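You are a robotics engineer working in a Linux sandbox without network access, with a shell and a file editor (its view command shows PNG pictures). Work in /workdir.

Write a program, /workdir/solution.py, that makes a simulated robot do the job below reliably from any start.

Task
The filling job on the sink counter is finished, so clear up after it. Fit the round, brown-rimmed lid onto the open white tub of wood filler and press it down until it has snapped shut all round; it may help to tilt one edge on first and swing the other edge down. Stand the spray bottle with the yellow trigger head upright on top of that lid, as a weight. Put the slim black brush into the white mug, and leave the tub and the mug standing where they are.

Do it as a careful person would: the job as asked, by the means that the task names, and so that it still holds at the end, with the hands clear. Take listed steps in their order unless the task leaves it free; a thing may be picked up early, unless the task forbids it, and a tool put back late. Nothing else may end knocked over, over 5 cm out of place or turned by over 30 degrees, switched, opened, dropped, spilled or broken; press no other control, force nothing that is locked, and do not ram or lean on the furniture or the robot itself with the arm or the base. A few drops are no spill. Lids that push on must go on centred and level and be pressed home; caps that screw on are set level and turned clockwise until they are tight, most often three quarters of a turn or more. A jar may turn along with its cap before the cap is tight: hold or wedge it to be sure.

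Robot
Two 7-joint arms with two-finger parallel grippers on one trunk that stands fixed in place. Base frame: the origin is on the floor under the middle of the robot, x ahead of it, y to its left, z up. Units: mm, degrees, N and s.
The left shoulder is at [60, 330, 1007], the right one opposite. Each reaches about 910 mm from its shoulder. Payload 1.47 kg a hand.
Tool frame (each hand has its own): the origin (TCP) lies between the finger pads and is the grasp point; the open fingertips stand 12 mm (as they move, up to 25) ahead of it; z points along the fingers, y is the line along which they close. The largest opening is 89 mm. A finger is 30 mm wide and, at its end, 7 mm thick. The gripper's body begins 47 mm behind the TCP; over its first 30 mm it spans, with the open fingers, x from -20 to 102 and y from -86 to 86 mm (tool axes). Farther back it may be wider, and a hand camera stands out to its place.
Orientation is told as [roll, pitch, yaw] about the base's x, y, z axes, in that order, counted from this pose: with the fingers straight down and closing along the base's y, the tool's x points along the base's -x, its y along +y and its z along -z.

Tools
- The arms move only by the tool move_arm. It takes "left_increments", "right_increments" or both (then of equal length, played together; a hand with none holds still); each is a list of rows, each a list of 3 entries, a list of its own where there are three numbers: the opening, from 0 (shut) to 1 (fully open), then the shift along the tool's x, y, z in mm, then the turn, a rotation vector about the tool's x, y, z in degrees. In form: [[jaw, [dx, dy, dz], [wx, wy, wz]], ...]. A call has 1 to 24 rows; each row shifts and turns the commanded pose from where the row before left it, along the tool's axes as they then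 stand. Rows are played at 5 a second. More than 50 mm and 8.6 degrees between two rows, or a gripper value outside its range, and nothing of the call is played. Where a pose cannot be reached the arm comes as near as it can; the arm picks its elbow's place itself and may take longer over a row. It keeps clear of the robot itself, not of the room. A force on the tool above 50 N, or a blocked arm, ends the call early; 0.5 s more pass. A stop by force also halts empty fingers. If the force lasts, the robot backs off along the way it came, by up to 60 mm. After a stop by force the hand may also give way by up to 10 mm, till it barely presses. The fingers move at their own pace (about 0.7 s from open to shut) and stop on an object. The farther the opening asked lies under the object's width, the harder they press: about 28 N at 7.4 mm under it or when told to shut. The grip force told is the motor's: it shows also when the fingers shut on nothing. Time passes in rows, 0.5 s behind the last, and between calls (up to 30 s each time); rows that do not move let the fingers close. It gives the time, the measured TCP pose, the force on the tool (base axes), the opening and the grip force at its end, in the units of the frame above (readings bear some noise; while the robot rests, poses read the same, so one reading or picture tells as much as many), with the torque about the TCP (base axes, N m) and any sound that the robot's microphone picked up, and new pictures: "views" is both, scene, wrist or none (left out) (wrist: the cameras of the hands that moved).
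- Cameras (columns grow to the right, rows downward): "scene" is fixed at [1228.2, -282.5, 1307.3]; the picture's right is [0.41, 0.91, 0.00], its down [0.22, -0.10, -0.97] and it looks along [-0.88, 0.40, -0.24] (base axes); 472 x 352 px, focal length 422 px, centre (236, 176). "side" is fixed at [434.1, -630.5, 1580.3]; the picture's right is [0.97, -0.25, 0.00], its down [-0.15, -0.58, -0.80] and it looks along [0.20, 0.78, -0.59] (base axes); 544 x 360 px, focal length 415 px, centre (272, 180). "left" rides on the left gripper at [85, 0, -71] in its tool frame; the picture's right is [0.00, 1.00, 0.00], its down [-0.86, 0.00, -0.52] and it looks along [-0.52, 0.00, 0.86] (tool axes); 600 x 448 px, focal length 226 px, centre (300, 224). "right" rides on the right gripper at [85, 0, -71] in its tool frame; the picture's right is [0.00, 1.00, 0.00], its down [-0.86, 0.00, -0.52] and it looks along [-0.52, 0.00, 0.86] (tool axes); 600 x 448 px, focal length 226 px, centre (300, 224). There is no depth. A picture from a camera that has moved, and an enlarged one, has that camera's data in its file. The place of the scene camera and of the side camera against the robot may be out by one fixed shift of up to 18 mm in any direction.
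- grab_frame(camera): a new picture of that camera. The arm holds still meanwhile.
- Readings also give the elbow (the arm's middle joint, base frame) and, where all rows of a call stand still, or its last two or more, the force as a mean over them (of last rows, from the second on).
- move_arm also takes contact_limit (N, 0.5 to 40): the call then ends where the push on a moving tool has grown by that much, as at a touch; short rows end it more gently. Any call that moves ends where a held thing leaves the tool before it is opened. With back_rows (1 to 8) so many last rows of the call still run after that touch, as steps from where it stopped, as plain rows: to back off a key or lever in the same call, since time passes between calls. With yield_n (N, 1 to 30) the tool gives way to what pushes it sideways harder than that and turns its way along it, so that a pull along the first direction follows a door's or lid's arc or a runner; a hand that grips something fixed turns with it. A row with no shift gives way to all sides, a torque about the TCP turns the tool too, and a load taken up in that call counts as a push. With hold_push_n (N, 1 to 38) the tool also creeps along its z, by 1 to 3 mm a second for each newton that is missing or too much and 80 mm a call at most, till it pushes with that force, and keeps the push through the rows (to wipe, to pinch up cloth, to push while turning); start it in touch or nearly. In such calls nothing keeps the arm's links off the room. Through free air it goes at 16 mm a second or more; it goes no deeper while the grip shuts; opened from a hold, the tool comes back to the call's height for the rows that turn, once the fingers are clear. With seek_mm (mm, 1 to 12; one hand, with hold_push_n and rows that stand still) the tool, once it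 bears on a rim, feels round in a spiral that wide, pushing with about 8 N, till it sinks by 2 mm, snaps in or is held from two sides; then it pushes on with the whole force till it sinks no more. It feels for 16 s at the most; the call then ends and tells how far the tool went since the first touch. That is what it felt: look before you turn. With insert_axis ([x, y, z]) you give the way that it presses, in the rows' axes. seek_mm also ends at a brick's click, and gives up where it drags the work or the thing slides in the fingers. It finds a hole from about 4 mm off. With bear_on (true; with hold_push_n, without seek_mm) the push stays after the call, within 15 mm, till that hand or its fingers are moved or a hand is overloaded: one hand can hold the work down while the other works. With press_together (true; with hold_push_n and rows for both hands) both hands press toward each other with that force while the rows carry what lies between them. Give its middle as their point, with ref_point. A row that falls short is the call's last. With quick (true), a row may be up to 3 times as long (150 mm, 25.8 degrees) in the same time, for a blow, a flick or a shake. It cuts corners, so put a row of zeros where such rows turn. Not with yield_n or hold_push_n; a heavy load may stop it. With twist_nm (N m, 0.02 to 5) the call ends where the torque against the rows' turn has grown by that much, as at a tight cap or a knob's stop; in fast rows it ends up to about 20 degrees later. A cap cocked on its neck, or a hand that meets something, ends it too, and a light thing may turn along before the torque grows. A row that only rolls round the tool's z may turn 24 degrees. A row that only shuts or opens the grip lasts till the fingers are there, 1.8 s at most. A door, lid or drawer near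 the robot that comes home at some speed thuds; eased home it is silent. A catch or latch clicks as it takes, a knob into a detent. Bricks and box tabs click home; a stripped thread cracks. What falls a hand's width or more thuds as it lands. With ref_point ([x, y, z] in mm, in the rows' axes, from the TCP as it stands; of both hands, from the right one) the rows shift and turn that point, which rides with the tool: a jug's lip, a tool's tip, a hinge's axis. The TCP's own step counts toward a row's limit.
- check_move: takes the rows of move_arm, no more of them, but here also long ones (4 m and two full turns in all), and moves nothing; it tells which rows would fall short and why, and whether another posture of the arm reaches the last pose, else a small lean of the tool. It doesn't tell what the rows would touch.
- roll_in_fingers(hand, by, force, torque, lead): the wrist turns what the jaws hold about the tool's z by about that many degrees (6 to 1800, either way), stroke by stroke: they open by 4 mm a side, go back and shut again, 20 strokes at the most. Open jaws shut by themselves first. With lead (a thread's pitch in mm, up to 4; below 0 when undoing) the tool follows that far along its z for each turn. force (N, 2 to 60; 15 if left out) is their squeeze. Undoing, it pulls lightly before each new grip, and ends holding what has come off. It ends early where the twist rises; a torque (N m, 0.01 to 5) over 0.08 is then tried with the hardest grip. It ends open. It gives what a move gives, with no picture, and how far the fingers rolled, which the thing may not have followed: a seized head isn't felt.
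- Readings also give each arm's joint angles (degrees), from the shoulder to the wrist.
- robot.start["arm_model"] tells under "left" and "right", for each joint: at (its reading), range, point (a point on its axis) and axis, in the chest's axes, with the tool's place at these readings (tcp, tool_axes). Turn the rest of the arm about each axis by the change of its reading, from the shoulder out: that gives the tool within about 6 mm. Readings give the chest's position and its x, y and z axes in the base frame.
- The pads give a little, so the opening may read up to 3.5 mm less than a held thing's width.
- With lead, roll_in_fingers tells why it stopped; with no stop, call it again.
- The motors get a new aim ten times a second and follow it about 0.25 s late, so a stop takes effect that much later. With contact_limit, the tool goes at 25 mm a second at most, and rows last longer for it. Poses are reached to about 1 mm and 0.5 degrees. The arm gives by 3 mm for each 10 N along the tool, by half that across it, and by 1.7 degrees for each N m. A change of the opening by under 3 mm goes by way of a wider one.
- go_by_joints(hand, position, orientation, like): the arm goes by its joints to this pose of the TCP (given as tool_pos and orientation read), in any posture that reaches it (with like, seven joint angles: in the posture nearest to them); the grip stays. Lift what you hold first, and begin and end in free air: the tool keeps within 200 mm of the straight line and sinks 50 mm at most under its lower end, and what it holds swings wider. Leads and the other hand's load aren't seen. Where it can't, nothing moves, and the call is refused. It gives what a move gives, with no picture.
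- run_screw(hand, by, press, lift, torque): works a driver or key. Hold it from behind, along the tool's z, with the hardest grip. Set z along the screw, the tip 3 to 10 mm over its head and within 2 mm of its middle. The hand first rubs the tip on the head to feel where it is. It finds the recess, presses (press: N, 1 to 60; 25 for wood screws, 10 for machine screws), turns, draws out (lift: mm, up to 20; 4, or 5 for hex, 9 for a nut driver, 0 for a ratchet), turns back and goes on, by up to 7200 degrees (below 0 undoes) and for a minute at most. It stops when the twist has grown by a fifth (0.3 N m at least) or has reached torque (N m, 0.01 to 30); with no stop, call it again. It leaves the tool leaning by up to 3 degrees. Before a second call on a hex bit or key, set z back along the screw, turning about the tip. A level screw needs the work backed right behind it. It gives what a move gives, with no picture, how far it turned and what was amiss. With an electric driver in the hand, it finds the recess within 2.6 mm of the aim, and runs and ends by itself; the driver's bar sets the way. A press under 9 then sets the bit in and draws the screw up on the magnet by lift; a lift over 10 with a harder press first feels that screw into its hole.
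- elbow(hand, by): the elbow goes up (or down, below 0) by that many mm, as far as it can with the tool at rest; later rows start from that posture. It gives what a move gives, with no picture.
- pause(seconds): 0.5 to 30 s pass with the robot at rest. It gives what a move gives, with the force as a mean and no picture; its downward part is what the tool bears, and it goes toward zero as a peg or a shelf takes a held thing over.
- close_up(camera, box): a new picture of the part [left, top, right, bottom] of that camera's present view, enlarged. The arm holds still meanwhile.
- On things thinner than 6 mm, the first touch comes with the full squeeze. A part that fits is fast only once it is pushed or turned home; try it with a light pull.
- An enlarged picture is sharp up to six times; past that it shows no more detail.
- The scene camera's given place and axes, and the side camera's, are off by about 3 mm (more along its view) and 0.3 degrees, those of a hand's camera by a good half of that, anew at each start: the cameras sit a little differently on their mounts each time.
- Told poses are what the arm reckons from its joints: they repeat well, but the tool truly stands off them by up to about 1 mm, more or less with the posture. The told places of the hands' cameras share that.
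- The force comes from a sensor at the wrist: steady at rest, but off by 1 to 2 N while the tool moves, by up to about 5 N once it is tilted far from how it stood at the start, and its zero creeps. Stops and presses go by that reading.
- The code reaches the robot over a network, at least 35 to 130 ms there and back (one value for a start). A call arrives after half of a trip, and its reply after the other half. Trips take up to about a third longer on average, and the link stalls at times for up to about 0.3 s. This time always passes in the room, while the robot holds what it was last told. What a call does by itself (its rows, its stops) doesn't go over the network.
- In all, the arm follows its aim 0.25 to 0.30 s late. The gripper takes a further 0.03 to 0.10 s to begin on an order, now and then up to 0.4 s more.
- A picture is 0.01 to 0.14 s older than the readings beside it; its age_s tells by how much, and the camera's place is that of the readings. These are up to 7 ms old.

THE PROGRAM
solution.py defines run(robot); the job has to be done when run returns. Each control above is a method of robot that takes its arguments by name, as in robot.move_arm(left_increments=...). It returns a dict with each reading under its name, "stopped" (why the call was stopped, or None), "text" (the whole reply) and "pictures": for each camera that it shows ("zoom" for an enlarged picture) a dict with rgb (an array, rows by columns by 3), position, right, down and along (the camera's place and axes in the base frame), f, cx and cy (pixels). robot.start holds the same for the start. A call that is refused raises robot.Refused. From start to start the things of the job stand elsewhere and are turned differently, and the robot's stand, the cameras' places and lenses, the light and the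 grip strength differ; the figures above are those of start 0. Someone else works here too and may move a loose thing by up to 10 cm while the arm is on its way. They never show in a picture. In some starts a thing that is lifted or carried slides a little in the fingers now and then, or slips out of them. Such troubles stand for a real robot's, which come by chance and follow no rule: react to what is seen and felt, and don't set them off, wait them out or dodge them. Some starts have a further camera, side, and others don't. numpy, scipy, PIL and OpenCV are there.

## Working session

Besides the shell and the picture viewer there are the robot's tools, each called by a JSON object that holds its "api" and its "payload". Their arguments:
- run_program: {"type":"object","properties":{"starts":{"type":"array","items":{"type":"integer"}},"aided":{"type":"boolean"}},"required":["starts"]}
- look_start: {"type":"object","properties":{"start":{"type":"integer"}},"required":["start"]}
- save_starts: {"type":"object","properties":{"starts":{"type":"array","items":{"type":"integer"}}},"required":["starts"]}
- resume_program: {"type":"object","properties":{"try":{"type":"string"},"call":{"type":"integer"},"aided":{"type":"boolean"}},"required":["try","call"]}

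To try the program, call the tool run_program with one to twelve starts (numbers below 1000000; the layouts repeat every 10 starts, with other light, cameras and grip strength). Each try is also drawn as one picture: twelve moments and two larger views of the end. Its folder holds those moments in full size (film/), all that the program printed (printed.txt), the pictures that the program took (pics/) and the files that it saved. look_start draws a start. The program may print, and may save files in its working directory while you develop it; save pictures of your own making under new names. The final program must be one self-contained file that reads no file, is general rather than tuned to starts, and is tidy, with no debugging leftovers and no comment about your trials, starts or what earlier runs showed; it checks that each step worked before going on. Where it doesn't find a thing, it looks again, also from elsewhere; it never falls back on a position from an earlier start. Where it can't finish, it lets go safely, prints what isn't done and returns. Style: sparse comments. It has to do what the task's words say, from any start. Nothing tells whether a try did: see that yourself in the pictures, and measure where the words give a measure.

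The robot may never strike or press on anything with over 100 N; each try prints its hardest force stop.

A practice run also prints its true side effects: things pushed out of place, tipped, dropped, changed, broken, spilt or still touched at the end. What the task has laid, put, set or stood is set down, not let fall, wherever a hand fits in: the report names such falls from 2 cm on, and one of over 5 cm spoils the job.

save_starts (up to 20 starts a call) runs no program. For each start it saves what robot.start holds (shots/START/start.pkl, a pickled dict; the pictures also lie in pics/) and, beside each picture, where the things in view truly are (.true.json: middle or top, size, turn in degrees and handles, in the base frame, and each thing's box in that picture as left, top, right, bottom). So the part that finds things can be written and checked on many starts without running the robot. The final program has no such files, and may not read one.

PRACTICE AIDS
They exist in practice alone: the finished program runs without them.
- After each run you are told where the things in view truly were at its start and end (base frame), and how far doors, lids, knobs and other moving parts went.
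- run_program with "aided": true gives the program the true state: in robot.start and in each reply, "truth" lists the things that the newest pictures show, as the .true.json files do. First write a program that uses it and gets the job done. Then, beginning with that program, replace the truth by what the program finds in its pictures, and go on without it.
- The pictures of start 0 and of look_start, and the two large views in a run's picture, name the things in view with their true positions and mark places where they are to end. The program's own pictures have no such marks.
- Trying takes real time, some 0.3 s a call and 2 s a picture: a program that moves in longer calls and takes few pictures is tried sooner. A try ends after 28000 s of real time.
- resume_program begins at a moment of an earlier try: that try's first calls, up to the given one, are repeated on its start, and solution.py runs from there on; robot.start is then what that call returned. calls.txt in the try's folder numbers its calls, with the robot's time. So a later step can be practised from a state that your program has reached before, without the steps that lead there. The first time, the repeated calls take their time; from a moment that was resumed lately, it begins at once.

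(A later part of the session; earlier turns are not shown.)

```bash
cd /workdir && ls && wc -l src/*.py && cat build.sh final.sh && cat src/g_job.py
```

```text
__pycache__
arg.json
build.sh
calls.py
deveyes.py
devlib.py
devlog.py
devres.py
devres2.py
devworld.py
dset.py
ed.py
fallback_040.py
final.sh
lib.py
mont.py
pics
roommap.py
runs
shots
showlook.py
sl.py
sol_dev.py
solution.py
src
src_bak1
src_bak2
src_bak3
start0
summ.py
t_abs.py
t_askew.py
t_brush.py
t_cal.py
t_counter.py
t_dbg.py
t_det.py
t_glance.py
t_handle.py
t_held.py
t_held2.py
t_inmug.py
t_inmug2.py
t_mem.py
t_mug.py
t_over.py
t_pick.py
t_pinch.py
t_plan.py
t_sum.py
t_surv.py
t_sweep.py
t_top.py
t_ways.py
t_x.py
tools_truth.py
vis.py
   197 src/a_geom.py
    92 src/b_room.py
   304 src/c_vision.py
    82 src/c_zcounter.py
   291 src/d_motion.py
   208 src/e_ways.py
   268 src/f_eyes.py
   512 src/g_job.py
    17 src/h_run.py
  1971 total
#!/bin/bash
cd /workdir; cat src/[a-y]_*.py > lib.py
#!/bin/bash
cd /workdir; ./build.sh; grep -v '#dbg' lib.py > solution.py
python - <<'P'
import ast,re,collections
s=open('/workdir/solution.py').read(); t=ast.parse(s)
words=collections.Counter(re.findall(r'[A-Za-z_]\w*',s))
for n in ast.walk(t):
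    if isinstance(n,(ast.FunctionDef,ast.ClassDef)) and words[n.name]<2 and n.name!='run': print('unused',n.name)
    if isinstance(n,ast.Name) and isinstance(n.ctx,ast.Store) and words[n.id]<2: print('unused',n.id)
    if isinstance(n,ast.Attribute) and isinstance(n.ctx,ast.Store) and words[n.attr]<2: print('unused attr',n.attr)
    if isinstance(n,ast.FunctionDef):
        st={m.id for m in ast.walk(n) if isinstance(m,ast.Name) and isinstance(m.ctx,ast.Store)}|{a.arg for a in n.args.args}
        ld={m.id for m in ast.walk(n) if isinstance(m,ast.Name) and isinstance(m.ctx,ast.Load)}
        for v in st-ld-{'_','self'}: print('unused local',n.name,v)
print(len(s.splitlines()),'lines; longest',max(map(len,s.splitlines())),'; >125:',sum(len(l)>125 for l in s.splitlines()))
P


# ---------------------------------------------------------------- the job

class Job:
    def __init__(self, robot):
        self.room, self.mishaps = Room(), (Failed, robot.Refused)
        self.things = self.room.things
        self.arms = [Arm(robot, self.room, hand) for hand in HANDS]
        self.arms[0].other, self.arms[1].other = self.arms[::-1]
        self.eyes = Eyes(robot, self.room, self.arms)
        self.waiting = {}
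        self.top_felt = False

    def busy(self, arms):
        return [arm for arm in arms if length(arm.pos - self.waiting.get(arm.hand, np.zeros(3))) > 5]

    def glance(self, arm, bearing):
        for way in best_ways(glance_ways(arm, bearing), 15, from_here=True)[:1]:
            arm.play([way.stops[1].pose], 30, 8)

    def survey(self):
        """Look about until the counter and the things on it are found."""
        for i, bearings in enumerate(((-55, 35), (10, -25), (-90, 70), (-25, 5))):
            for arm, bearing in zip(self.arms, bearings):
                self.glance(arm, bearing)
            self.eyes.gather(HANDS)
            if i > 0 and self.eyes.survey():
                break
        else:
            raise Failed("the lid, the tub, the mug and the bottle are not all to be seen")
        self.withdraw()
        self.eyes.gather(HANDS)
        self.eyes.place_counter()
        self.eyes.look_over()
        self.eyes.find("brush")

    def withdraw(self):
        """Send the free arms to where they are out of the way and watch the counter."""
        middle = at(np.mean(list(self.things.values()), 0), self.room.counter.top + 40)
        for arm in self.busy(arm for arm in self.arms if not arm.load):
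            begin(watch_ways(arm, middle), "a place to wait", 25)
            self.waiting[arm.hand] = arm.pos

    def start(self, ways, what, need=6.0):
        """Begin the best way; an arm that is at work goes on if it does nearly as well."""
        own = [way for way in ways if [way.arm] == self.busy(self.arms)]
        if own:
            try:
                return begin(own, what, need, least=45)
            except Failed:
                pass
        self.withdraw()
        return begin(ways, what, need)

    def locate(self, name):
        """Where the thing is now; looks from other places if it is not seen from here."""
        if not self.eyes.find(name):
            self.withdraw()
            if not self.eyes.find(name, everywhere=True) and not self.look_round(lambda: self.eyes.find(name, everywhere=True)):
                raise Lost(f"the {name} is nowhere to be seen")
        return self.things[name]

    def look_round(self, found):
        """Look at the counter from further places until found() says so."""
        counter, seen = self.room.counter, False
        for v, arm in itertools.product((300, 480, 120), [arm for arm in self.arms if not arm.load]):
            try:
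                begin(watch_ways(arm, counter.corner + counter.axes @ [-80, v, 0], (360, 440, 520)), "a place to look from", 25)
            except Failed:
                continue
            seen = found()
            self.withdraw()
            if seen:
                break
        return seen

    def drift(self, name):
        """How far the thing stands from where it was last seen."""
        before = self.things[name]
        return self.locate(name) - before

    def has_moved(self, name, tolerance=8.0):
        """Whether the thing is seen elsewhere; a hand that hides it does not count as that."""
        before = self.things[name]
        if self.eyes.find(name) and length((self.things[name] - before)[:2]) > tolerance:
            return True
        self.things[name] = before
        return False

    # The lid

    def pinch_spot(self):
        """A place at the front edge that the lid can slide to and be pinched at."""
        counter, lid = self.room.counter, self.things["lid"]
        best = (-np.inf, None)
        for along in (0, 40, -40, 80, -80, 120, 160, -120, 200, 250):
            spot = lid + counter.edge * along + counter.inward * (LID_INSET - counter.inset(lid))
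            path = np.linspace(lid, spot, 12) + UP * 5
            gaps = np.min([self.room.thing_distance(name, path) for name in self.things if name != "lid"]
                          + [counter.SINK_U - counter.local(path)[:, 0]], 0) - LID_R
            if not LID_R < (spot - counter.corner) @ counter.edge < counter.EDGE_LENGTH - LID_R:
                continue
            self.things["lid"] = spot
            ways = best_ways(lid_ways(self.arms, self.room, spot), 3)
            self.things["lid"] = lid
            if ways:
                worth = ways[0].worth - 0.05 * abs(along) + 2 * min(0, gaps.min() - min(gaps[0], 8))
                best = max(best, (worth, spot), key=lambda pair: pair[0])
            if best[0] > 45:
                break
        if best[1] is None:
            raise Failed("there is no place at the counter's edge where the lid can be pinched")
        return best[1]

    def touch(self, way, spot, above=8.0, below=6.0):
        """Feel with the fingertips for the surface at the spot; gives its height."""
        arm = way.arm
        arm.move((spot + way.offset + UP * above, arm.aim[1]), step=15)
        if not arm.feel(-UP * (above + below)):
            arm.shift(UP * 45)
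            raise Failed("the fingertips did not meet the lid")
        return arm.pos[2] - way.offset[2]

    def slide_lid(self):
        """Slide the lid until its rim overhangs the counter's edge."""
        counter = self.room.counter
        spot, way = self.pinch_spot(), None
        for _ in range(10):
            lid = self.things["lid"]
            if abs(counter.inset(lid) - LID_INSET) < 3 and abs((spot - lid) @ counter.edge) < 20:
                return
            finger = UP * (1.5 if self.room.upturned else LID_H) + counter.inward * 12
            if not way:
                way = self.start(fingertip_ways(self.arms, [lid + finger, spot + finger], ["lid", "counter"]), "the lid")
                if length(self.drift("lid")) > 15:
                    raise Failed("the lid was moved")
            height = self.touch(way, self.things["lid"] + finger, *(() if self.top_felt else (18, 14)))
            if self.has_moved("lid"):
                way.arm.shift(UP * 50)
                raise Failed("the lid was moved")
            if not self.top_felt:
                self.room.set_top(height - finger[2] + 0.3)
                self.eyes.place_counter()
                self.top_felt, counter = True, self.room.counter
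                spot = at(spot + counter.inward * (LID_INSET - counter.inset(spot)), counter.top)
            way.arm.shift(-UP * 5.5)
            way.arm.shift(at(spot - self.things["lid"], 0), step=6)
            way.arm.shift(UP * 50)
            self.things["lid"] = spot
            if length(self.drift("lid")) > 40:
                way = None
        raise Failed("the lid would not slide to the counter's edge")

    def lay_lid_back(self, arm, pos, rot):
        """Stand the held lid's far edge where it lay and let the near edge down on the lower finger."""
        lid, ahead, high = arm.load, rot[:, 2], self.room.counter.top + TUB_H + CARRY
        lean, arc = np.clip(lid.droop, 0, 68), []
        for share in np.linspace(1, 0, 7):
            rim = pos + rot @ PINCH + ahead * LID_R - turn(np.cross(UP, ahead), lean * share) @ ahead * 2 * LID_R
            tipped = turn(np.cross(UP, ahead), (lean - lid.droop) * share) @ rot
            arc.append((rim - tipped @ (lid.middle * share + PINCH * (1 - share) - [0, 0, LID_R]), tipped))
        arm.move((at(arm.aim[0], high), arm.aim[1]), (at(arc[0][0], high), rot), (arc[0][0] + UP * 25, arc[0][1]), step=15, degrees=4)
        arm.feel(-UP * 32, 3.0, 3.0)
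        arm.release(24)
        arm.move(*arc[1:], step=4)
        arm.shift(-ahead * 50, step=8)

    def take_lid(self):
        """Pinch the overhanging rim and bring the lid high over the tub."""
        way = self.start(lid_ways(self.arms, self.room, self.things["lid"]), "the lid's rim", 3)
        arm, (before, pinch, lift, *carry, _, _) = way.arm, way.stops
        if self.has_moved("lid", 6):
            raise Failed("the lid was moved")
        if not arm.play([pinch.pose], 6, 5, contact_limit=6) or self.has_moved("lid", 6):
            arm.move(before.pose, step=10)
            raise Failed("the lid did not come between the fingers")
        lift.load.middle, lift.load.droop = PINCH, 0.0
        arm.take(lift.load, 6, 13, lambda: self.lay_lid_back(arm, *way.back))
        arm.move(lift.pose, step=8)
        arm.move(*[stop.pose for stop in carry], step=20)
        return arm

    def hook_lid(self, arm):
        """Hook the held lid's far edge on the tub, swing the near edge down and let go."""
        lid, (start, rot) = arm.load, arm.aim

        def hooked(tilt, over, high):
            return hooked_pose(self.things["tub"], rot, lid.middle, lid.droop, tilt, over, high)

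        for _ in range(8):
            over_tub = self.eyes.held_lid(arm)
            if lid.droop > STEEPEST:
                raise Failed("the lid has swung down in the fingers")
            hover, tilt = hooked(0, 0, max(HOVER, 16 + 2 * LID_R * math.sin(math.radians(lid.droop)))), max(20, lid.droop)
            if over_tub and length(hover[0] - arm.aim[0]) > 8:
                arm.move(hover, step=15)
                continue
            if over_tub:
                droop = lid.droop
                arm.move(hooked(tilt, 12, 20), step=10, degrees=4)
                arm.move(hooked(tilt, 12, -3), hooked(20, 12, -3), hooked(20, 7, -1), step=3)
                arm.move(hooked(20, -2, 0.5), step=1.5)
                arm.move(hooked(HOOKED, -1, 0.5), step=2, degrees=1.5)
                if self.eyes.held_lid(arm) and length((hooked(HOOKED, -1, 0.5)[0] - arm.aim[0])[:2]) < 8:
                    if lid.droop < droop - 1.5:
                        arm.move(hooked(HOOKED, 5, 0.5), hooked(HOOKED, -1.5, 0.5), step=1.5, degrees=1.5)
                    break
                arm.shift(UP * 35, step=10)
            arm.move((at(arm.aim[0], start[2]), rot), step=15, degrees=5)
            self.locate("tub")
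            arm.move(hooked(0, 0, CARRY), step=20)
        else:
            raise Failed("the lid could not be lined up with the tub")
        arm.shift(UP * 2)
        arm.release(17)
        self.things["lid"] = self.things["tub"] + UP * (SEATED_H - LID_H)
        arm.shift(-arm.aim[1][:, 2] * 35, step=3)
        arm.shift(-rot[:, 2] * 25 + UP * 30)

    def nudge_lid(self, low):
        """Push in the side of the lid that hangs over the tub's rim."""
        far = max(2, (self.things["lid"] - self.things["tub"]) @ low) + 4
        way = self.start(nudge_ways(self.arms, self.things["lid"], low, far), "the lid's low side")
        if not self.has_moved("lid"):
            way.arm.move(way.stops[1].pose, step=10)
            way.arm.play([way.stops[2].pose], 2, 5, contact_limit=8)
            way.arm.move(way.stops[1].pose, way.stops[0].pose, step=10)
        self.locate("lid")

    def press(self, way, spot):
        """Press on the spot with about 27 N; gives its height under that force."""
        arm = way.arm
        arm.move((spot + way.offset + UP * 3, arm.aim[1]), step=15)
        rest = arm.force[2]
        for depth in (14, 6, 3, 3):
            if not arm.play([(arm.aim[0] - UP * depth, arm.aim[1])], 2.5, 5) or arm.force[2] - rest > 24:
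                break
        height = arm.pos[2] - way.offset[2]
        arm.move((spot + way.offset + UP * 8, arm.aim[1]), step=8)
        return height

    def press_lid(self):
        """Centre the lid on the tub and press it until it has snapped shut all round."""
        top = self.room.counter.top
        for attempt in range(6):
            middle = self.things["lid"] + UP * LID_H
            way = self.start(fingertip_ways(self.arms, [middle, *ring(middle, 44, 4)], ["lid", "tub"]), "the lid on the tub")
            arm, drift = way.arm, self.drift("lid")
            if self.things["lid"][2] < top + TUB_H / 2:
                raise Failed("the lid has come off the tub")
            if length(drift) > 15:
                continue
            if self.room.low_side is not None and length((self.things["lid"] - self.things["tub"])[:2]) > 4 and attempt < 4:
                self.nudge_lid(self.room.low_side)
                continue
            middle = at(middle + drift, top + SEATED_H)
            heights = []
            for spot in ring(middle, 44, 4):
                heights.append(self.touch(way, spot, 16 if len(heights) < 2 else max(heights) + 4 - middle[2] + np.ptp(heights)))
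                arm.shift(UP * 18)
            print("rim", np.array(heights) - top)  #dbg
            if np.ptp(heights) > 1.3 and attempt < 4:
                arm.shift(UP * 30)
                self.nudge_lid(unit(np.array([heights[2] - heights[0], heights[3] - heights[1], 1e-6])))
                continue
            middle[2] = np.mean(heights)
            heights = [self.press(way, spot) - top for spot in (middle, *ring(middle, 44, 4))]
            arm.shift(UP * 35)
            print("pressed", np.array(heights), self.room.sound)  #dbg
            if self.room.sound != "pop" and max(heights) < SHUT_H + (3.0 if self.room.sound else -1.5):
                self.things["lid"] = at(self.things["lid"], top + SHUT_H - LID_H)
                self.things["tub"] = at(self.things["lid"], top)
                return
        raise Failed("the lid has not snapped shut")

    def close_tub(self):
        if self.locate("lid")[2] < self.room.counter.top + TUB_H / 2:
            self.locate("tub")
            self.slide_lid()
            self.hook_lid(self.take_lid())
        self.press_lid()

    # The bottle

    def swing(self, arm):
        """How far to the side the held bottle's weight hangs from where it should, and whether the hand bears it."""
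        force, moment = (arm.weigh() - arm.load.tare) @ arm.rot.T
        if force[2] > -3:
            return np.zeros(3), False
        return at(np.cross(force, moment) / (force @ force) - arm.rot[:, 2] * NECK_AHEAD, 0), True

    def bear(self, arm, pose):
        """Carry the bottle to the pose, and feel on the way whether it still hangs as it was taken."""
        for part in between(arm.aim, pose, 80, 40):
            arm.move(part, step=20, degrees=4)
            swing, borne = self.swing(arm)
            print("swing", swing, borne, arm.opening)  #dbg
            if not borne or length(swing) > 25 or arm.opening < arm.held_width - 5:
                raise Failed("the bottle has slid in the fingers")

    def lower_bottle(self, arm, lowest):
        """Lower the hand, to this height at most, until it no longer bears the bottle; tells whether it came to that."""
        for _ in range(6):
            arm.feel(UP * (lowest - arm.aim[0][2]), 4.0, 3.0)
            arm.shift(-UP * 1.5)
            print("lowered", arm.pos[2] - lowest, ((arm.weigh() - arm.load.tare) @ arm.rot.T)[0], arm.opening)  #dbg
            if not self.swing(arm)[1]:
                return True
            if arm.aim[0][2] < lowest:
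                break
        return False

    def leave_bottle(self, arm, level):
        """Let go of the bottle that stands at this level; the fingers first sink from under its head if it has slid."""
        tare, slid = arm.load.tare, arm.pos[2] - level - NECK_H
        arm.load = None
        for opening in np.linspace(arm.opening, 76, max(1, round(slid / 9)) + 1)[1:]:
            arm.asked = opening
            arm.shift(-UP * (slid / round(slid / 9) if slid > 9 else 0), step=3)
        for _ in range(3):
            push = ((arm.weigh() - tare) @ arm.rot.T)[0, 2]
            if abs(push) < 2.5:
                break
            arm.shift(UP * math.copysign(6, push), step=3)
        arm.shift(-unit(at(arm.aim[1][:, 2], 0)) * 85, step=10)

    def stand_bottle_back(self, arm, foot, grasp, above):
        """Stand the held bottle plumb near where it was taken."""
        pos, rot = above.pose
        swing = rot @ arm.rot.T @ self.swing(arm)[0]
        if length(swing) > 28:
            rot = turn(np.cross(UP, swing), min(25, math.degrees(length(swing) / 170))) @ rot
        arm.move((at(pos, arm.aim[0][2]), rot), step=20, degrees=4)
        self.lower_bottle(arm, grasp.pose[0][2] - 8)
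        self.things["bottle"] = foot + at(pos - grasp.pose[0], 0)
        self.leave_bottle(arm, foot[2])

    def take_bottle(self, goal):
        way = self.start(bottle_ways(self.arms, self.room, goal), "the bottle", 4)
        arm, (before, grasp, lift, rise, *_) = way.arm, way.stops
        drift, foot = self.drift("bottle"), self.things["bottle"]
        if length(drift) > 10:
            raise Failed("the bottle was moved")
        for stop in (before, grasp, lift, rise):
            stop.pose = (stop.pose[0] + drift, stop.pose[1])
        arm.move(before.pose)
        for pose in between(before.pose, grasp.pose, 30, 5):
            if not arm.play([pose], 10, 5, contact_limit=4) or self.has_moved("bottle"):
                arm.move(before.pose, step=10)
                raise Failed("the bottle did not come between the fingers")
        arm.take(lift.load, NECK_WIDTH - 8, NECK_WIDTH + 6, lambda: self.stand_bottle_back(arm, foot, grasp, lift))
        arm.move(lift.pose, step=5)
        self.bear(arm, rise.pose)
        return way

    def stand_bottle(self):
        self.withdraw()
        goal = self.locate("lid") + UP * LID_H
        if length(self.locate("bottle") - goal) < CENTRED:
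            return
        if self.room.sound == "pop" and self.things["bottle"][2] < goal[2] - 20:
            self.close_tub()
            return self.stand_bottle()
        self.eyes.find("mug")
        way = self.take_bottle(goal)
        arm, above = way.arm, way.stops[-3]
        for _ in range(3):
            drift = at(self.things["lid"] - goal, 0)
            self.bear(arm, (above.pose[0] + drift, above.pose[1]))
            if self.has_moved("lid"):
                continue
            if self.lower_bottle(arm, above.pose[0][2] - BOTTLE_GAP - 8) and not self.has_moved("lid", 12):
                break
            arm.move((above.pose[0] + drift, above.pose[1]), step=10)
        else:
            raise Failed("the bottle did not come to stand on the lid")
        print("down", arm.pos - way.stops[-2].pose[0])  #dbg
        self.things["bottle"] = goal + drift
        self.leave_bottle(arm, goal[2])
        self.withdraw()
        if length(self.locate("lid") + UP * LID_H - self.locate("bottle")) > CENTRED:
            raise Failed("the bottle does not stand on the middle of the lid")

    # The brush

    def brush_way(self, straight=True):
        """The best way to pinch the brush among those that let it go into the mug, or None."""
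        mug, best, worth = self.things["mug"], None, -np.inf
        for pick in best_ways(brush_pick_ways(self.arms, self.room, END_GRIPS), 5, enough=30)[:40]:
            if worth > pick.worth - 20:
                break
            ways = brush_carry_ways(pick.arm, mug, pick.load, pick.stops) if straight else brush_drop_ways(pick.arm, mug, pick.load)
            for way in best_ways(ways, 5, enough=1)[:1]:
                if way.worth - pick.cost > worth:
                    best, worth = Way(pick.arm, way.stops if straight else pick.stops, grip=pick.grip), way.worth - pick.cost
        return best

    def lay_brush(self, arm, above, down):
        """Lay the held brush on the counter, with the hand going from the stop above to the place down."""
        if length(arm.aim[0] - above.pose[0]) > 1:
            begin([Way(arm, [above])], "a place for the brush", 0)
        arm.feel(down - above.pose[0] - UP * 4, 3.0, 3.0)
        arm.release(BRUSH_GAP)
        arm.shift((above.pose[0] - down) * 2.5, step=10)

    def take_brush(self, way):
        way = begin([way], "the brush", 5)
        arm, axis = way.arm, self.room.brush_axis
        if length(self.drift("brush")) > 10 or axis @ self.room.brush_axis < 0.98:
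            raise Failed("the brush was moved")
        pos, rot = brush_grip(self.room, *way.grip)
        back = way.stops[0].pose[0] - way.stops[1].pose[0]
        load = brush_load(self.room, way.grip[0], (pos, rot))
        above = Stop(pos + back * 0.45, rot, 10, ["counter"], load)
        if arm.play([above.pose], 6, 5, contact_limit=5) and not self.has_moved("brush"):
            if arm.play([(pos + UP * 5, rot)], 5, 5, contact_limit=5) and arm.feel(-UP * 8):
                arm.shift(UP * 1.0)
            if arm.pos[2] < pos[2] + 4 and not self.has_moved("brush"):
                print("brush", way.grip, arm.hand, arm.pos - pos)  #dbg
                arm.take(load, 4, 13, lambda: self.lay_brush(arm, above, pos))
                del self.things["brush"]
                arm.move(above.pose, step=10)
                return arm
        arm.move((pos + back, rot), step=12)
        raise Failed("the brush did not come between the fingers")

    def shift_brush(self):
        """Take a brush that lies awkwardly out into the open."""
        for pick in best_ways(brush_pick_ways(self.arms, self.room, ANY_GRIPS), 5)[:10]:
            for way in best_ways(brush_shift_ways(self.room, pick), 5, enough=1)[:1]:
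                arm = self.take_brush(way)
                arm.shift(way.by, step=12)
                self.lay_brush(arm, Stop(*arm.aim, 10), arm.aim[0] + way.stops[1].pose[0] - way.stops[2].pose[0])
                return self.withdraw()
        raise Failed("there is no way to take the brush")

    def carry_brush(self, arm):
        """Bring the held brush over the mug; gives the stops over it, in it and away from it."""
        mug, here = self.things["mug"], Stop(*arm.aim, 10, ["counter", "mug", "tub", "wall"], arm.load)
        for way in best_ways(brush_carry_ways(arm, mug, arm.load, [here]), 3, from_here=True)[:1]:
            arm.move(*[stop.pose for stop in way.stops[1:4]], step=20, degrees=6)
            return way.stops[3:]
        arm.shift(UP * 30)
        return begin(brush_drop_ways(arm, mug, arm.load), "the mug").stops

    def stow_brush(self):
        self.withdraw()
        self.locate("mug")
        if "brush" not in self.things and self.eyes.brush_in_mug():
            return
        if self.room.handle is None:
            self.eyes.find_handle()
        for straight in (True, True, False):
            self.locate("brush")
            way = self.brush_way(straight)
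            if way:
                break
            self.shift_brush()
        else:
            raise Failed("there is no way to bring the brush into the mug")
        arm = self.take_brush(way)
        for _ in range(5):
            above, (pos, rot), (away, _) = (stop.pose for stop in self.carry_brush(arm))
            swing, drift = self.eyes.held_brush(arm), self.drift("mug")
            if swing > 4 or length(drift) > 12:
                continue
            arm.move((above[0] + drift, rot))
            met = arm.feel(pos + drift - UP * 8 - arm.aim[0], 2.0, 4)
            print("in mug", met, arm.pos - pos - drift, arm.opening)  #dbg
            if not self.has_moved("mug", 15) and met and arm.pos[2] < pos[2] + 25:
                break
            arm.move((above[0] + drift, rot), step=10)
        else:
            raise Failed("the brush did not go into the mug")
        arm.shift(UP * 2)
        arm.release(22)
        arm.shift(away - pos, step=8)
        self.withdraw()
        self.locate("mug")
        if not self.eyes.brush_in_mug() and not self.look_round(self.eyes.brush_in_mug):
            raise Failed("the brush is not seen in the mug")

    # Mishaps

    def recover(self):
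        """Set down what is held, where it was taken or else where it is, bring the arms back and look about."""
        for attempt in range(4):
            try:
                for arm in self.arms:
                    if arm.load and attempt < 2:
                        arm.load.put_back()
                    elif arm.load:
                        arm.feel(-UP * 300, 4.0, 4.0)
                        arm.release(arm.opening + 25)
                        arm.shift(-arm.aim[1][:, 2] * 60)
                self.withdraw()
                return self.eyes.look_over()
            except self.mishaps as trouble:
                print(trouble)

    def persist(self, step, patience=8):
        """Do the step, beginning anew after each mishap; tells whether it got done."""
        while patience > 0:
            try:
                step()
                return True
            except self.mishaps as trouble:
                print(trouble)
                patience -= 4 if isinstance(trouble, Lost) else 1
                self.recover()
        return False
```

```bash
cd /workdir && cat src/f_eyes.py src/h_run.py
```

```text
# ---------------------------------------------------------------- finding things

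# The ways that each thing can rest: its outline then, and its height over the counter.
RESTS = {"lid": [(lid_outline, 0), (rim_outline, 0), (shut_outline, SHUT_H - LID_H)],
         "tub": [(tub_outline, 0)], "mug": [(mug_outline, 0)], "bottle": [(bottle_outline, 0), (bottle_outline, SHUT_H)],
         "brush": [(functools.partial(brush_outline, bristles=(0, y, z)), BRUSH_R + PROP * (z < 0))
                   for y, z in ((-1, 0), (1, 0), (0, -1), (0, 1))]}
TURNS = {"bottle": range(0, 360, 30), "brush": range(0, 360, 6)}
EXTENTS = {"lid": (LID_R, -10, 20), "tub": (TUB_R, 0, TUB_H), "mug": (MUG_R, 40, MUG_H + 10),
           "bottle": (45, 190, BOTTLE_H + 10), "brush": (BRUSH_L / 2, -5, 5)}
LIKELY, SURE, PLAIN = 0.3, 0.55, 1.6  # merits from which a sight counts, needs no wider search, and has no rival


def merit_of(shares):
    """How well an outline fits, from its shares in each view."""
    each = shares[:, 1] - 0.3 * shares[:, 0]
    return float(np.sum(np.where(each > 0, each, each / 2)))


class Sight:
    """An outline fitted to the views, from a peak of the search."""

    upturned, low_side = False, None

    def __init__(self, views, outline, peak, height_doubt=0.01):
        _, place, degrees, shifts = peak
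        x, self.shifts, shares = fit(views, lambda x: [(outline, (x[:3], turn(UP, x[3])))], [*place, degrees],
                                     [30, 30, height_doubt, 20], shifts)
        self.views, self.foot, self.degrees, self.shares = views, x[:3], x[3], shares[:, 0]
        self.upturned, self.base = outline is rim_outline, self.foot
        self.outline = outline  #dbg
        self.merit = merit_of(self.shares) * (0.6 if self.upturned else 1)  # the rim alone fits either way up


class AskewSight(Sight):
    """The lid lying loose on the tub (its base), with a tilt and a place of its own."""

    def __init__(self, views, peak, tub):
        def parts(x):
            axes = Rotation.from_rotvec([-x[4], x[3], 0], degrees=True).as_matrix()
            return [(lid_outline, (x[:3], axes)), (wall_outline, (at(x[5:], tub[2]), np.eye(3)))]

        x, self.shifts, shares = fit(views, parts, [*peak[1], 0, 0, *tub[:2]], [30, 30, 3, 5, 5, 15, 15], peak[3],
                                     (9, 6, 4, 2.5, 1.5, 1.5))
        self.views, self.foot, self.base, self.shares = views, x[:3], at(x[5:], tub[2]), shares.mean(1)
        self.low_side = unit(at(x[3:5], 1e-6))
        self.merit = merit_of(self.shares) * 0.8 * (length(x[3:5]) > 2.5)
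        self.x = x  #dbg


def best_sight(sights):
    return max(sights, key=lambda sight: sight.merit, default=None)


def pose_scores(views, outline, poses):
    """How well the outline shows at each pose."""
    nudges, scores = box_points((-1, -1, -1), (1, 1, 1), 1), np.zeros(len(poses))
    for view, (i, pose) in itertools.product(views, enumerate(poses)):
        agree, seen = Probes(view, outline, pose).score(nudges * view.doubt, 4)
        scores[i] += (agree - 0.2 * seen).max()
    return scores


class Eyes:
    """Takes the pictures and keeps the room's things where they are seen."""

    def __init__(self, robot, room, arms):
        self.robot, self.room = robot, room
        self.arms = {arm.hand: arm for arm in arms}
        self.first = robot.start["pictures"]
        self.mounts, self.offsets = {}, {}
        for hand, arm in self.arms.items():
            picture = self.first[hand]
            axes = np.array([picture["right"], picture["down"], picture["along"]])
            self.mounts[hand] = ((picture["position"] - arm.pos) @ arm.rot, axes @ arm.rot)
        self.overview = [self.view(camera, picture) for camera, picture in self.first.items()]

    def view(self, camera, picture, skip=()):
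        view = View(picture, camera, 2.0 if camera in self.arms else 4.0 if camera in self.offsets else 10.0)
        view.offset = self.offsets.get(camera, 0)
        view.eye = view.eye - view.offset
        view.hide([solid for arm in self.arms.values() for solid in arm.solids()] + self.room.solids(skip))
        return view

    def lens(self, camera):
        """The camera as it stands now, with its first picture."""
        picture = dict(self.first[camera])
        if camera in self.arms:
            arm, (place, axes) = self.arms[camera], self.mounts[camera]
            picture["position"] = arm.pos + arm.rot @ place
            picture["right"], picture["down"], picture["along"] = axes @ arm.rot.T
        return picture

    def look(self, points, skip):
        """New views, enlarged on the points, from the cameras that show some of them."""
        views = []
        for camera in self.first:
            view = self.view(camera, self.lens(camera), skip)
            pixels = view.pixels(points)
            if np.mean(look_up(view.nearest, pixels[None]) > length(points.mean(0) - view.eye) - 60) < 0.1:
                continue
            pixels = np.clip(pixels[pixels[:, 0] > -1e4], 0, view.size)
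            low, high = pixels.min(0), pixels.max(0)
            half = view.size / 2 * np.clip(((high - low) / view.size).max(), 1 / 5, 1)
            middle = np.clip((low + high) / 2, half, view.size - half)
            box = np.round(np.concatenate([middle - half, middle + half])).astype(int).tolist()
            views.append(self.view(camera, self.robot.close_up(camera=camera, box=box)["pictures"]["zoom"], skip))
        return views

    def look_at(self, name, middle, reach):
        radius, low, high = EXTENTS[name]
        points = [ring(middle + UP * h, (radius + reach) * share) for h in (low, high) for share in (0.3, 0.65, 1)]
        return self.look(np.vstack(points), (name, "tub") if name == "lid" else (name,))

    def spot(self, name, views, middle, reach):
        """The best sight of the thing within reach of middle, in any way that it can rest."""
        counter, sights = self.room.counter, []
        for outline, height in RESTS[name]:
            if (reach > 50 or abs(counter.top + height - middle[2]) < 20) and all(sight.merit < PLAIN for sight in sights):
                peaks = search(views, outline, at(middle, counter.top + height), reach, TURNS.get(name, (0,)), 4.0,
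                               lambda places: counter.margin(places) > (-25 if name == "lid" else 15))
                sights += [Sight(views, outline, peak) for peak in peaks if peak[0] > peaks[0][0] / 2]
        tub = self.room.things["tub"]
        if name == "lid" and length(tub + UP * TUB_H - middle) < reach + 45 and all(sight.merit < 1 for sight in sights):
            sights += [AskewSight(views, peak, tub) for peak in search(views, lid_outline, tub + UP * (TUB_H - 2), 32)[:1]]
        return best_sight(sights)

    def note(self, name, sight):
        if name == "mug" and length(sight.foot - self.room.things["mug"]) > 12:
            self.room.handle = None
        self.room.things[name] = sight.foot
        if name == "brush":
            self.room.brush_axis = unit(heading(sight.degrees) * BRUSH_L / 2 + UP * (sight.foot[2] - self.room.counter.top - BRUSH_R))
        if name == "bottle":
            self.room.trigger = heading(sight.degrees)
        if name == "lid":
            self.room.upturned, self.room.low_side = sight.upturned, sight.low_side
            if sight.foot[2] > self.room.counter.top + TUB_H / 2:
                self.room.things["tub"] = at(sight.base, self.room.counter.top)

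    def calibrate(self, sight):
        """Learn how far off the fixed cameras stand from a thing that a hand's camera has seen too."""
        good = {view.camera: view.offset + shift for view, shift, share in zip(sight.views, sight.shifts, sight.shares)
                if share[1] > 0.6}
        if good.keys() & self.arms.keys():
            self.offsets.update({camera: offset for camera, offset in good.items() if camera not in self.arms})

    def find(self, name, everywhere=False):
        """Look for the thing where it was, then round that place; tells whether it was found."""
        counter, last = self.room.counter, self.room.things.get(name)
        sight = None if last is None else self.spot(name, self.look_at(name, last, 25), last, 16)
        if not sight or sight.merit < SURE or length(sight.foot - last) > 7:
            middle, reach = (counter.corner + counter.axes @ [-130, 290, 0], 380) if everywhere or last is None else (last, 130)
            sight = self.spot(name, self.look_at(name, middle, reach), middle, reach) or sight
            if not sight or sight.merit < LIKELY / 2:
                return False
            sight = self.spot(name, self.look_at(name, sight.foot, 25), sight.foot, 16)
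        if not sight or sight.merit < LIKELY:
            return False
        self.note(name, sight)
        self.calibrate(sight)
        return True

    def look_over(self):
        """Bring the places of the standing things up to date."""
        for name in ("tub", "mug", "bottle"):
            self.find(name)
        if self.room.handle is None:
            self.find_handle()

    def gather(self, cameras):
        """Add whole pictures to the overview."""
        self.overview += [self.view(camera, self.robot.grab_frame(camera=camera)["pictures"][camera]) for camera in cameras]

    def survey(self):
        """Find the counter and what stands on it in the overview; tells whether that worked."""
        def in_reach(places):
            return (places[..., 0] > -100) & (np.abs(np.hypot(places[..., 0], places[..., 1]) - 650) < 350)

        views = self.overview
        peaks = [peak for z in range(800, 1100, 30) for peak in search(views, lid_outline, at((200, 0), z), 850, (0,), 8, in_reach)]
        if not peaks:
            return False
        sights = {"lid": Sight(views, lid_outline, max(peaks, key=lambda peak: peak[0]), 30)}
        for name in ("tub", "mug", "bottle"):
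            outline = RESTS[name][0][0]
            peaks = search(views, outline, sights["lid"].foot, 650, TURNS.get(name, (0,))[::2], 6, in_reach)
            sights[name] = best_sight(Sight(views, outline, peak) for peak in peaks)
        self.log = sights  #dbg
        if not all(sight and sight.merit > SURE for sight in sights.values()):
            return False
        self.room.things.update({name: sight.foot for name, sight in sights.items()})
        self.calibrate(sights["lid"])
        for view in views:
            view.hide(self.room.solids(()))
            view.eye = view.eye - self.offsets.get(view.camera, 0)
        self.room.counter = find_counter(views, sights["lid"].foot, list(self.room.things.values()))
        return True

    def place_counter(self):
        self.room.counter = fit_counter(self.overview, self.room.counter)

    def find_handle(self):
        """Note the way that the mug's handle points, if one way stands out."""
        mug, bearings = self.room.things["mug"], np.arange(0, 360, 10)
        views = self.look(np.vstack([ring(mug + UP * h, 85) for h in (0, MUG_H)]), ())
        scores = pose_scores(views, handle_outline, [(mug, turn(UP, bearing)) for bearing in bearings])
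        if scores.max() > np.roll(scores, -scores.argmax())[3:-2].max() + 0.2:
            self.room.handle = heading(bearings[scores.argmax()])

    def held_lid(self, arm):
        """See how the held lid hangs (middle and droop, as for hooked_pose); tells whether the tub is seen under it."""
        ahead, tub, load = arm.rot[:, 2], self.room.things["tub"], arm.load
        level = tool_axes(np.cross(ahead, np.cross(UP, ahead)), ahead)

        def lid(x):
            axes = turn(level[:, 1], x[3]) @ level
            return [(lid_outline, (arm.pos + arm.rot @ x[:3] - ahead * LID_R + axes @ [LID_R, 0, -LID_H / 2], axes))]

        def both(x):
            return lid(x) + [(tub_outline, (at(x[4:], tub[2]), np.eye(3)))]

        rim = ring(arm.pos + arm.rot @ PINCH, LID_R + 12)
        views = self.look(np.vstack([rim + UP * 12, rim - UP * 80, ring(tub, TUB_R + 12)]), ("lid", "tub"))
        doubts, reaches = [3, 1.5, 4, 8, 15, 15], (9, 6, 4, 2.5, 1.5, 1.5)
        fits = [fit(views, lid, [*PINCH, droop], doubts[:4], np.zeros((len(views), 3)), reaches) for droop in range(0, 105, 8)]
        x, shifts, shares = max(fits, key=lambda found: merit_of(found[2][:, 0]))
        self.log = x, shares, views, lid, shifts  #dbg
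        if merit_of(shares[:, 0]) < LIKELY:
            raise Failed("the lid is not seen in the fingers")
        load.middle, load.droop = x[:3], x[3]
        for peak in search(views, tub_outline, tub, 24)[:1]:
            x, _, shares = fit(views, both, [*PINCH, load.droop, *peak[1][:2]], doubts, shifts, reaches[1:])
            self.log = x, shares, views, both, _  #dbg
            if min(merit_of(shares[:, 0]), merit_of(shares[:, 1])) > LIKELY:
                load.middle, load.droop, self.room.things["tub"] = x[:3], x[3], at(x[4:], tub[2])
                return True
        return False

    def held_brush(self, arm):
        """See how far the brush has swung between the fingers; gives that angle and turns the load by it."""
        points = arm.load.points
        axis = unit(points[0] - points[-1])
        pivot = points[0] + axis * (([0, 0, tip_reach(arm.opening) - 5] - points[0]) @ axis)
        swings = np.arange(-48, 49, 3)
        tips = np.array([turn([0, 1, 0], swing) @ (points[0] - pivot) for swing in swings])
        views = self.look(arm.pos + (pivot + np.vstack([tips * 0.1, tips * 0.5, tips])) @ arm.rot.T, ("brush",))
        poses = [(arm.pos + arm.rot @ pivot, arm.rot @ tool_axes([0, 1, 0], tip)) for tip in tips]
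        views = [view for view in views if view.camera != arm.hand]
        scores = pose_scores(views, lambda eye: shaft_outline(eye, 10, length(tips[0]) - 8), poses)
        scores -= np.minimum(0.02 * np.abs(swings), 0.2)
        swing = swings[scores.argmax()] if scores.max() > 0.35 else 0
        arm.load.points = pivot + (points - pivot) @ turn([0, 1, 0], swing).T
        self.log = scores.max(), swing  #dbg
        return abs(swing)

    def brush_in_mug(self):
        """Whether two cameras see the brush leaning on the mug's rim from inside."""
        rim = self.room.things["mug"] + UP * MUG_H
        views = self.look(np.vstack([ring(rim + UP * h, r) for h in (-20, 50) for r in (20, 80)]), ("mug", "brush"))
        axes = np.array([turn(UP, bearing) @ turn([0, 1, 0], -slope)[:, 0]
                         for bearing, slope in itertools.product(range(0, 360, 5), (40, 48, 56, 64))])
        lines = (rim + unit(axes * [1, 1, 0]) * 36)[:, None] + axes[:, None] * np.linspace(-14, 32, 9)[:, None]
        shares = np.sort([view.dark_share(lines) for view in views], 0)
        self.log = shares[-2].max() if len(views) > 1 else 0  #dbg
        return len(views) > 1 and shares[-2].max() > 0.48


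def run(robot):
    job = Job(robot)
    try:
        job.survey()
    except job.mishaps as trouble:
        print(f"Nothing is done: {trouble}.")
        return
    shut = job.persist(job.close_tub)
    weighted = shut and job.persist(job.stand_bottle)
    stowed = job.persist(job.stow_brush)
    weighted = weighted and job.persist(job.stand_bottle)  # only looks, if the bottle still stands there
    shut = shut and job.room.sound != "pop"
    for done, what in ((shut, "shutting the tub"), (weighted, "standing the bottle on the lid"),
                       (stowed, "putting the brush into the mug")):
        print(f"{'Done' if done else 'Not done'}: {what}.")
```

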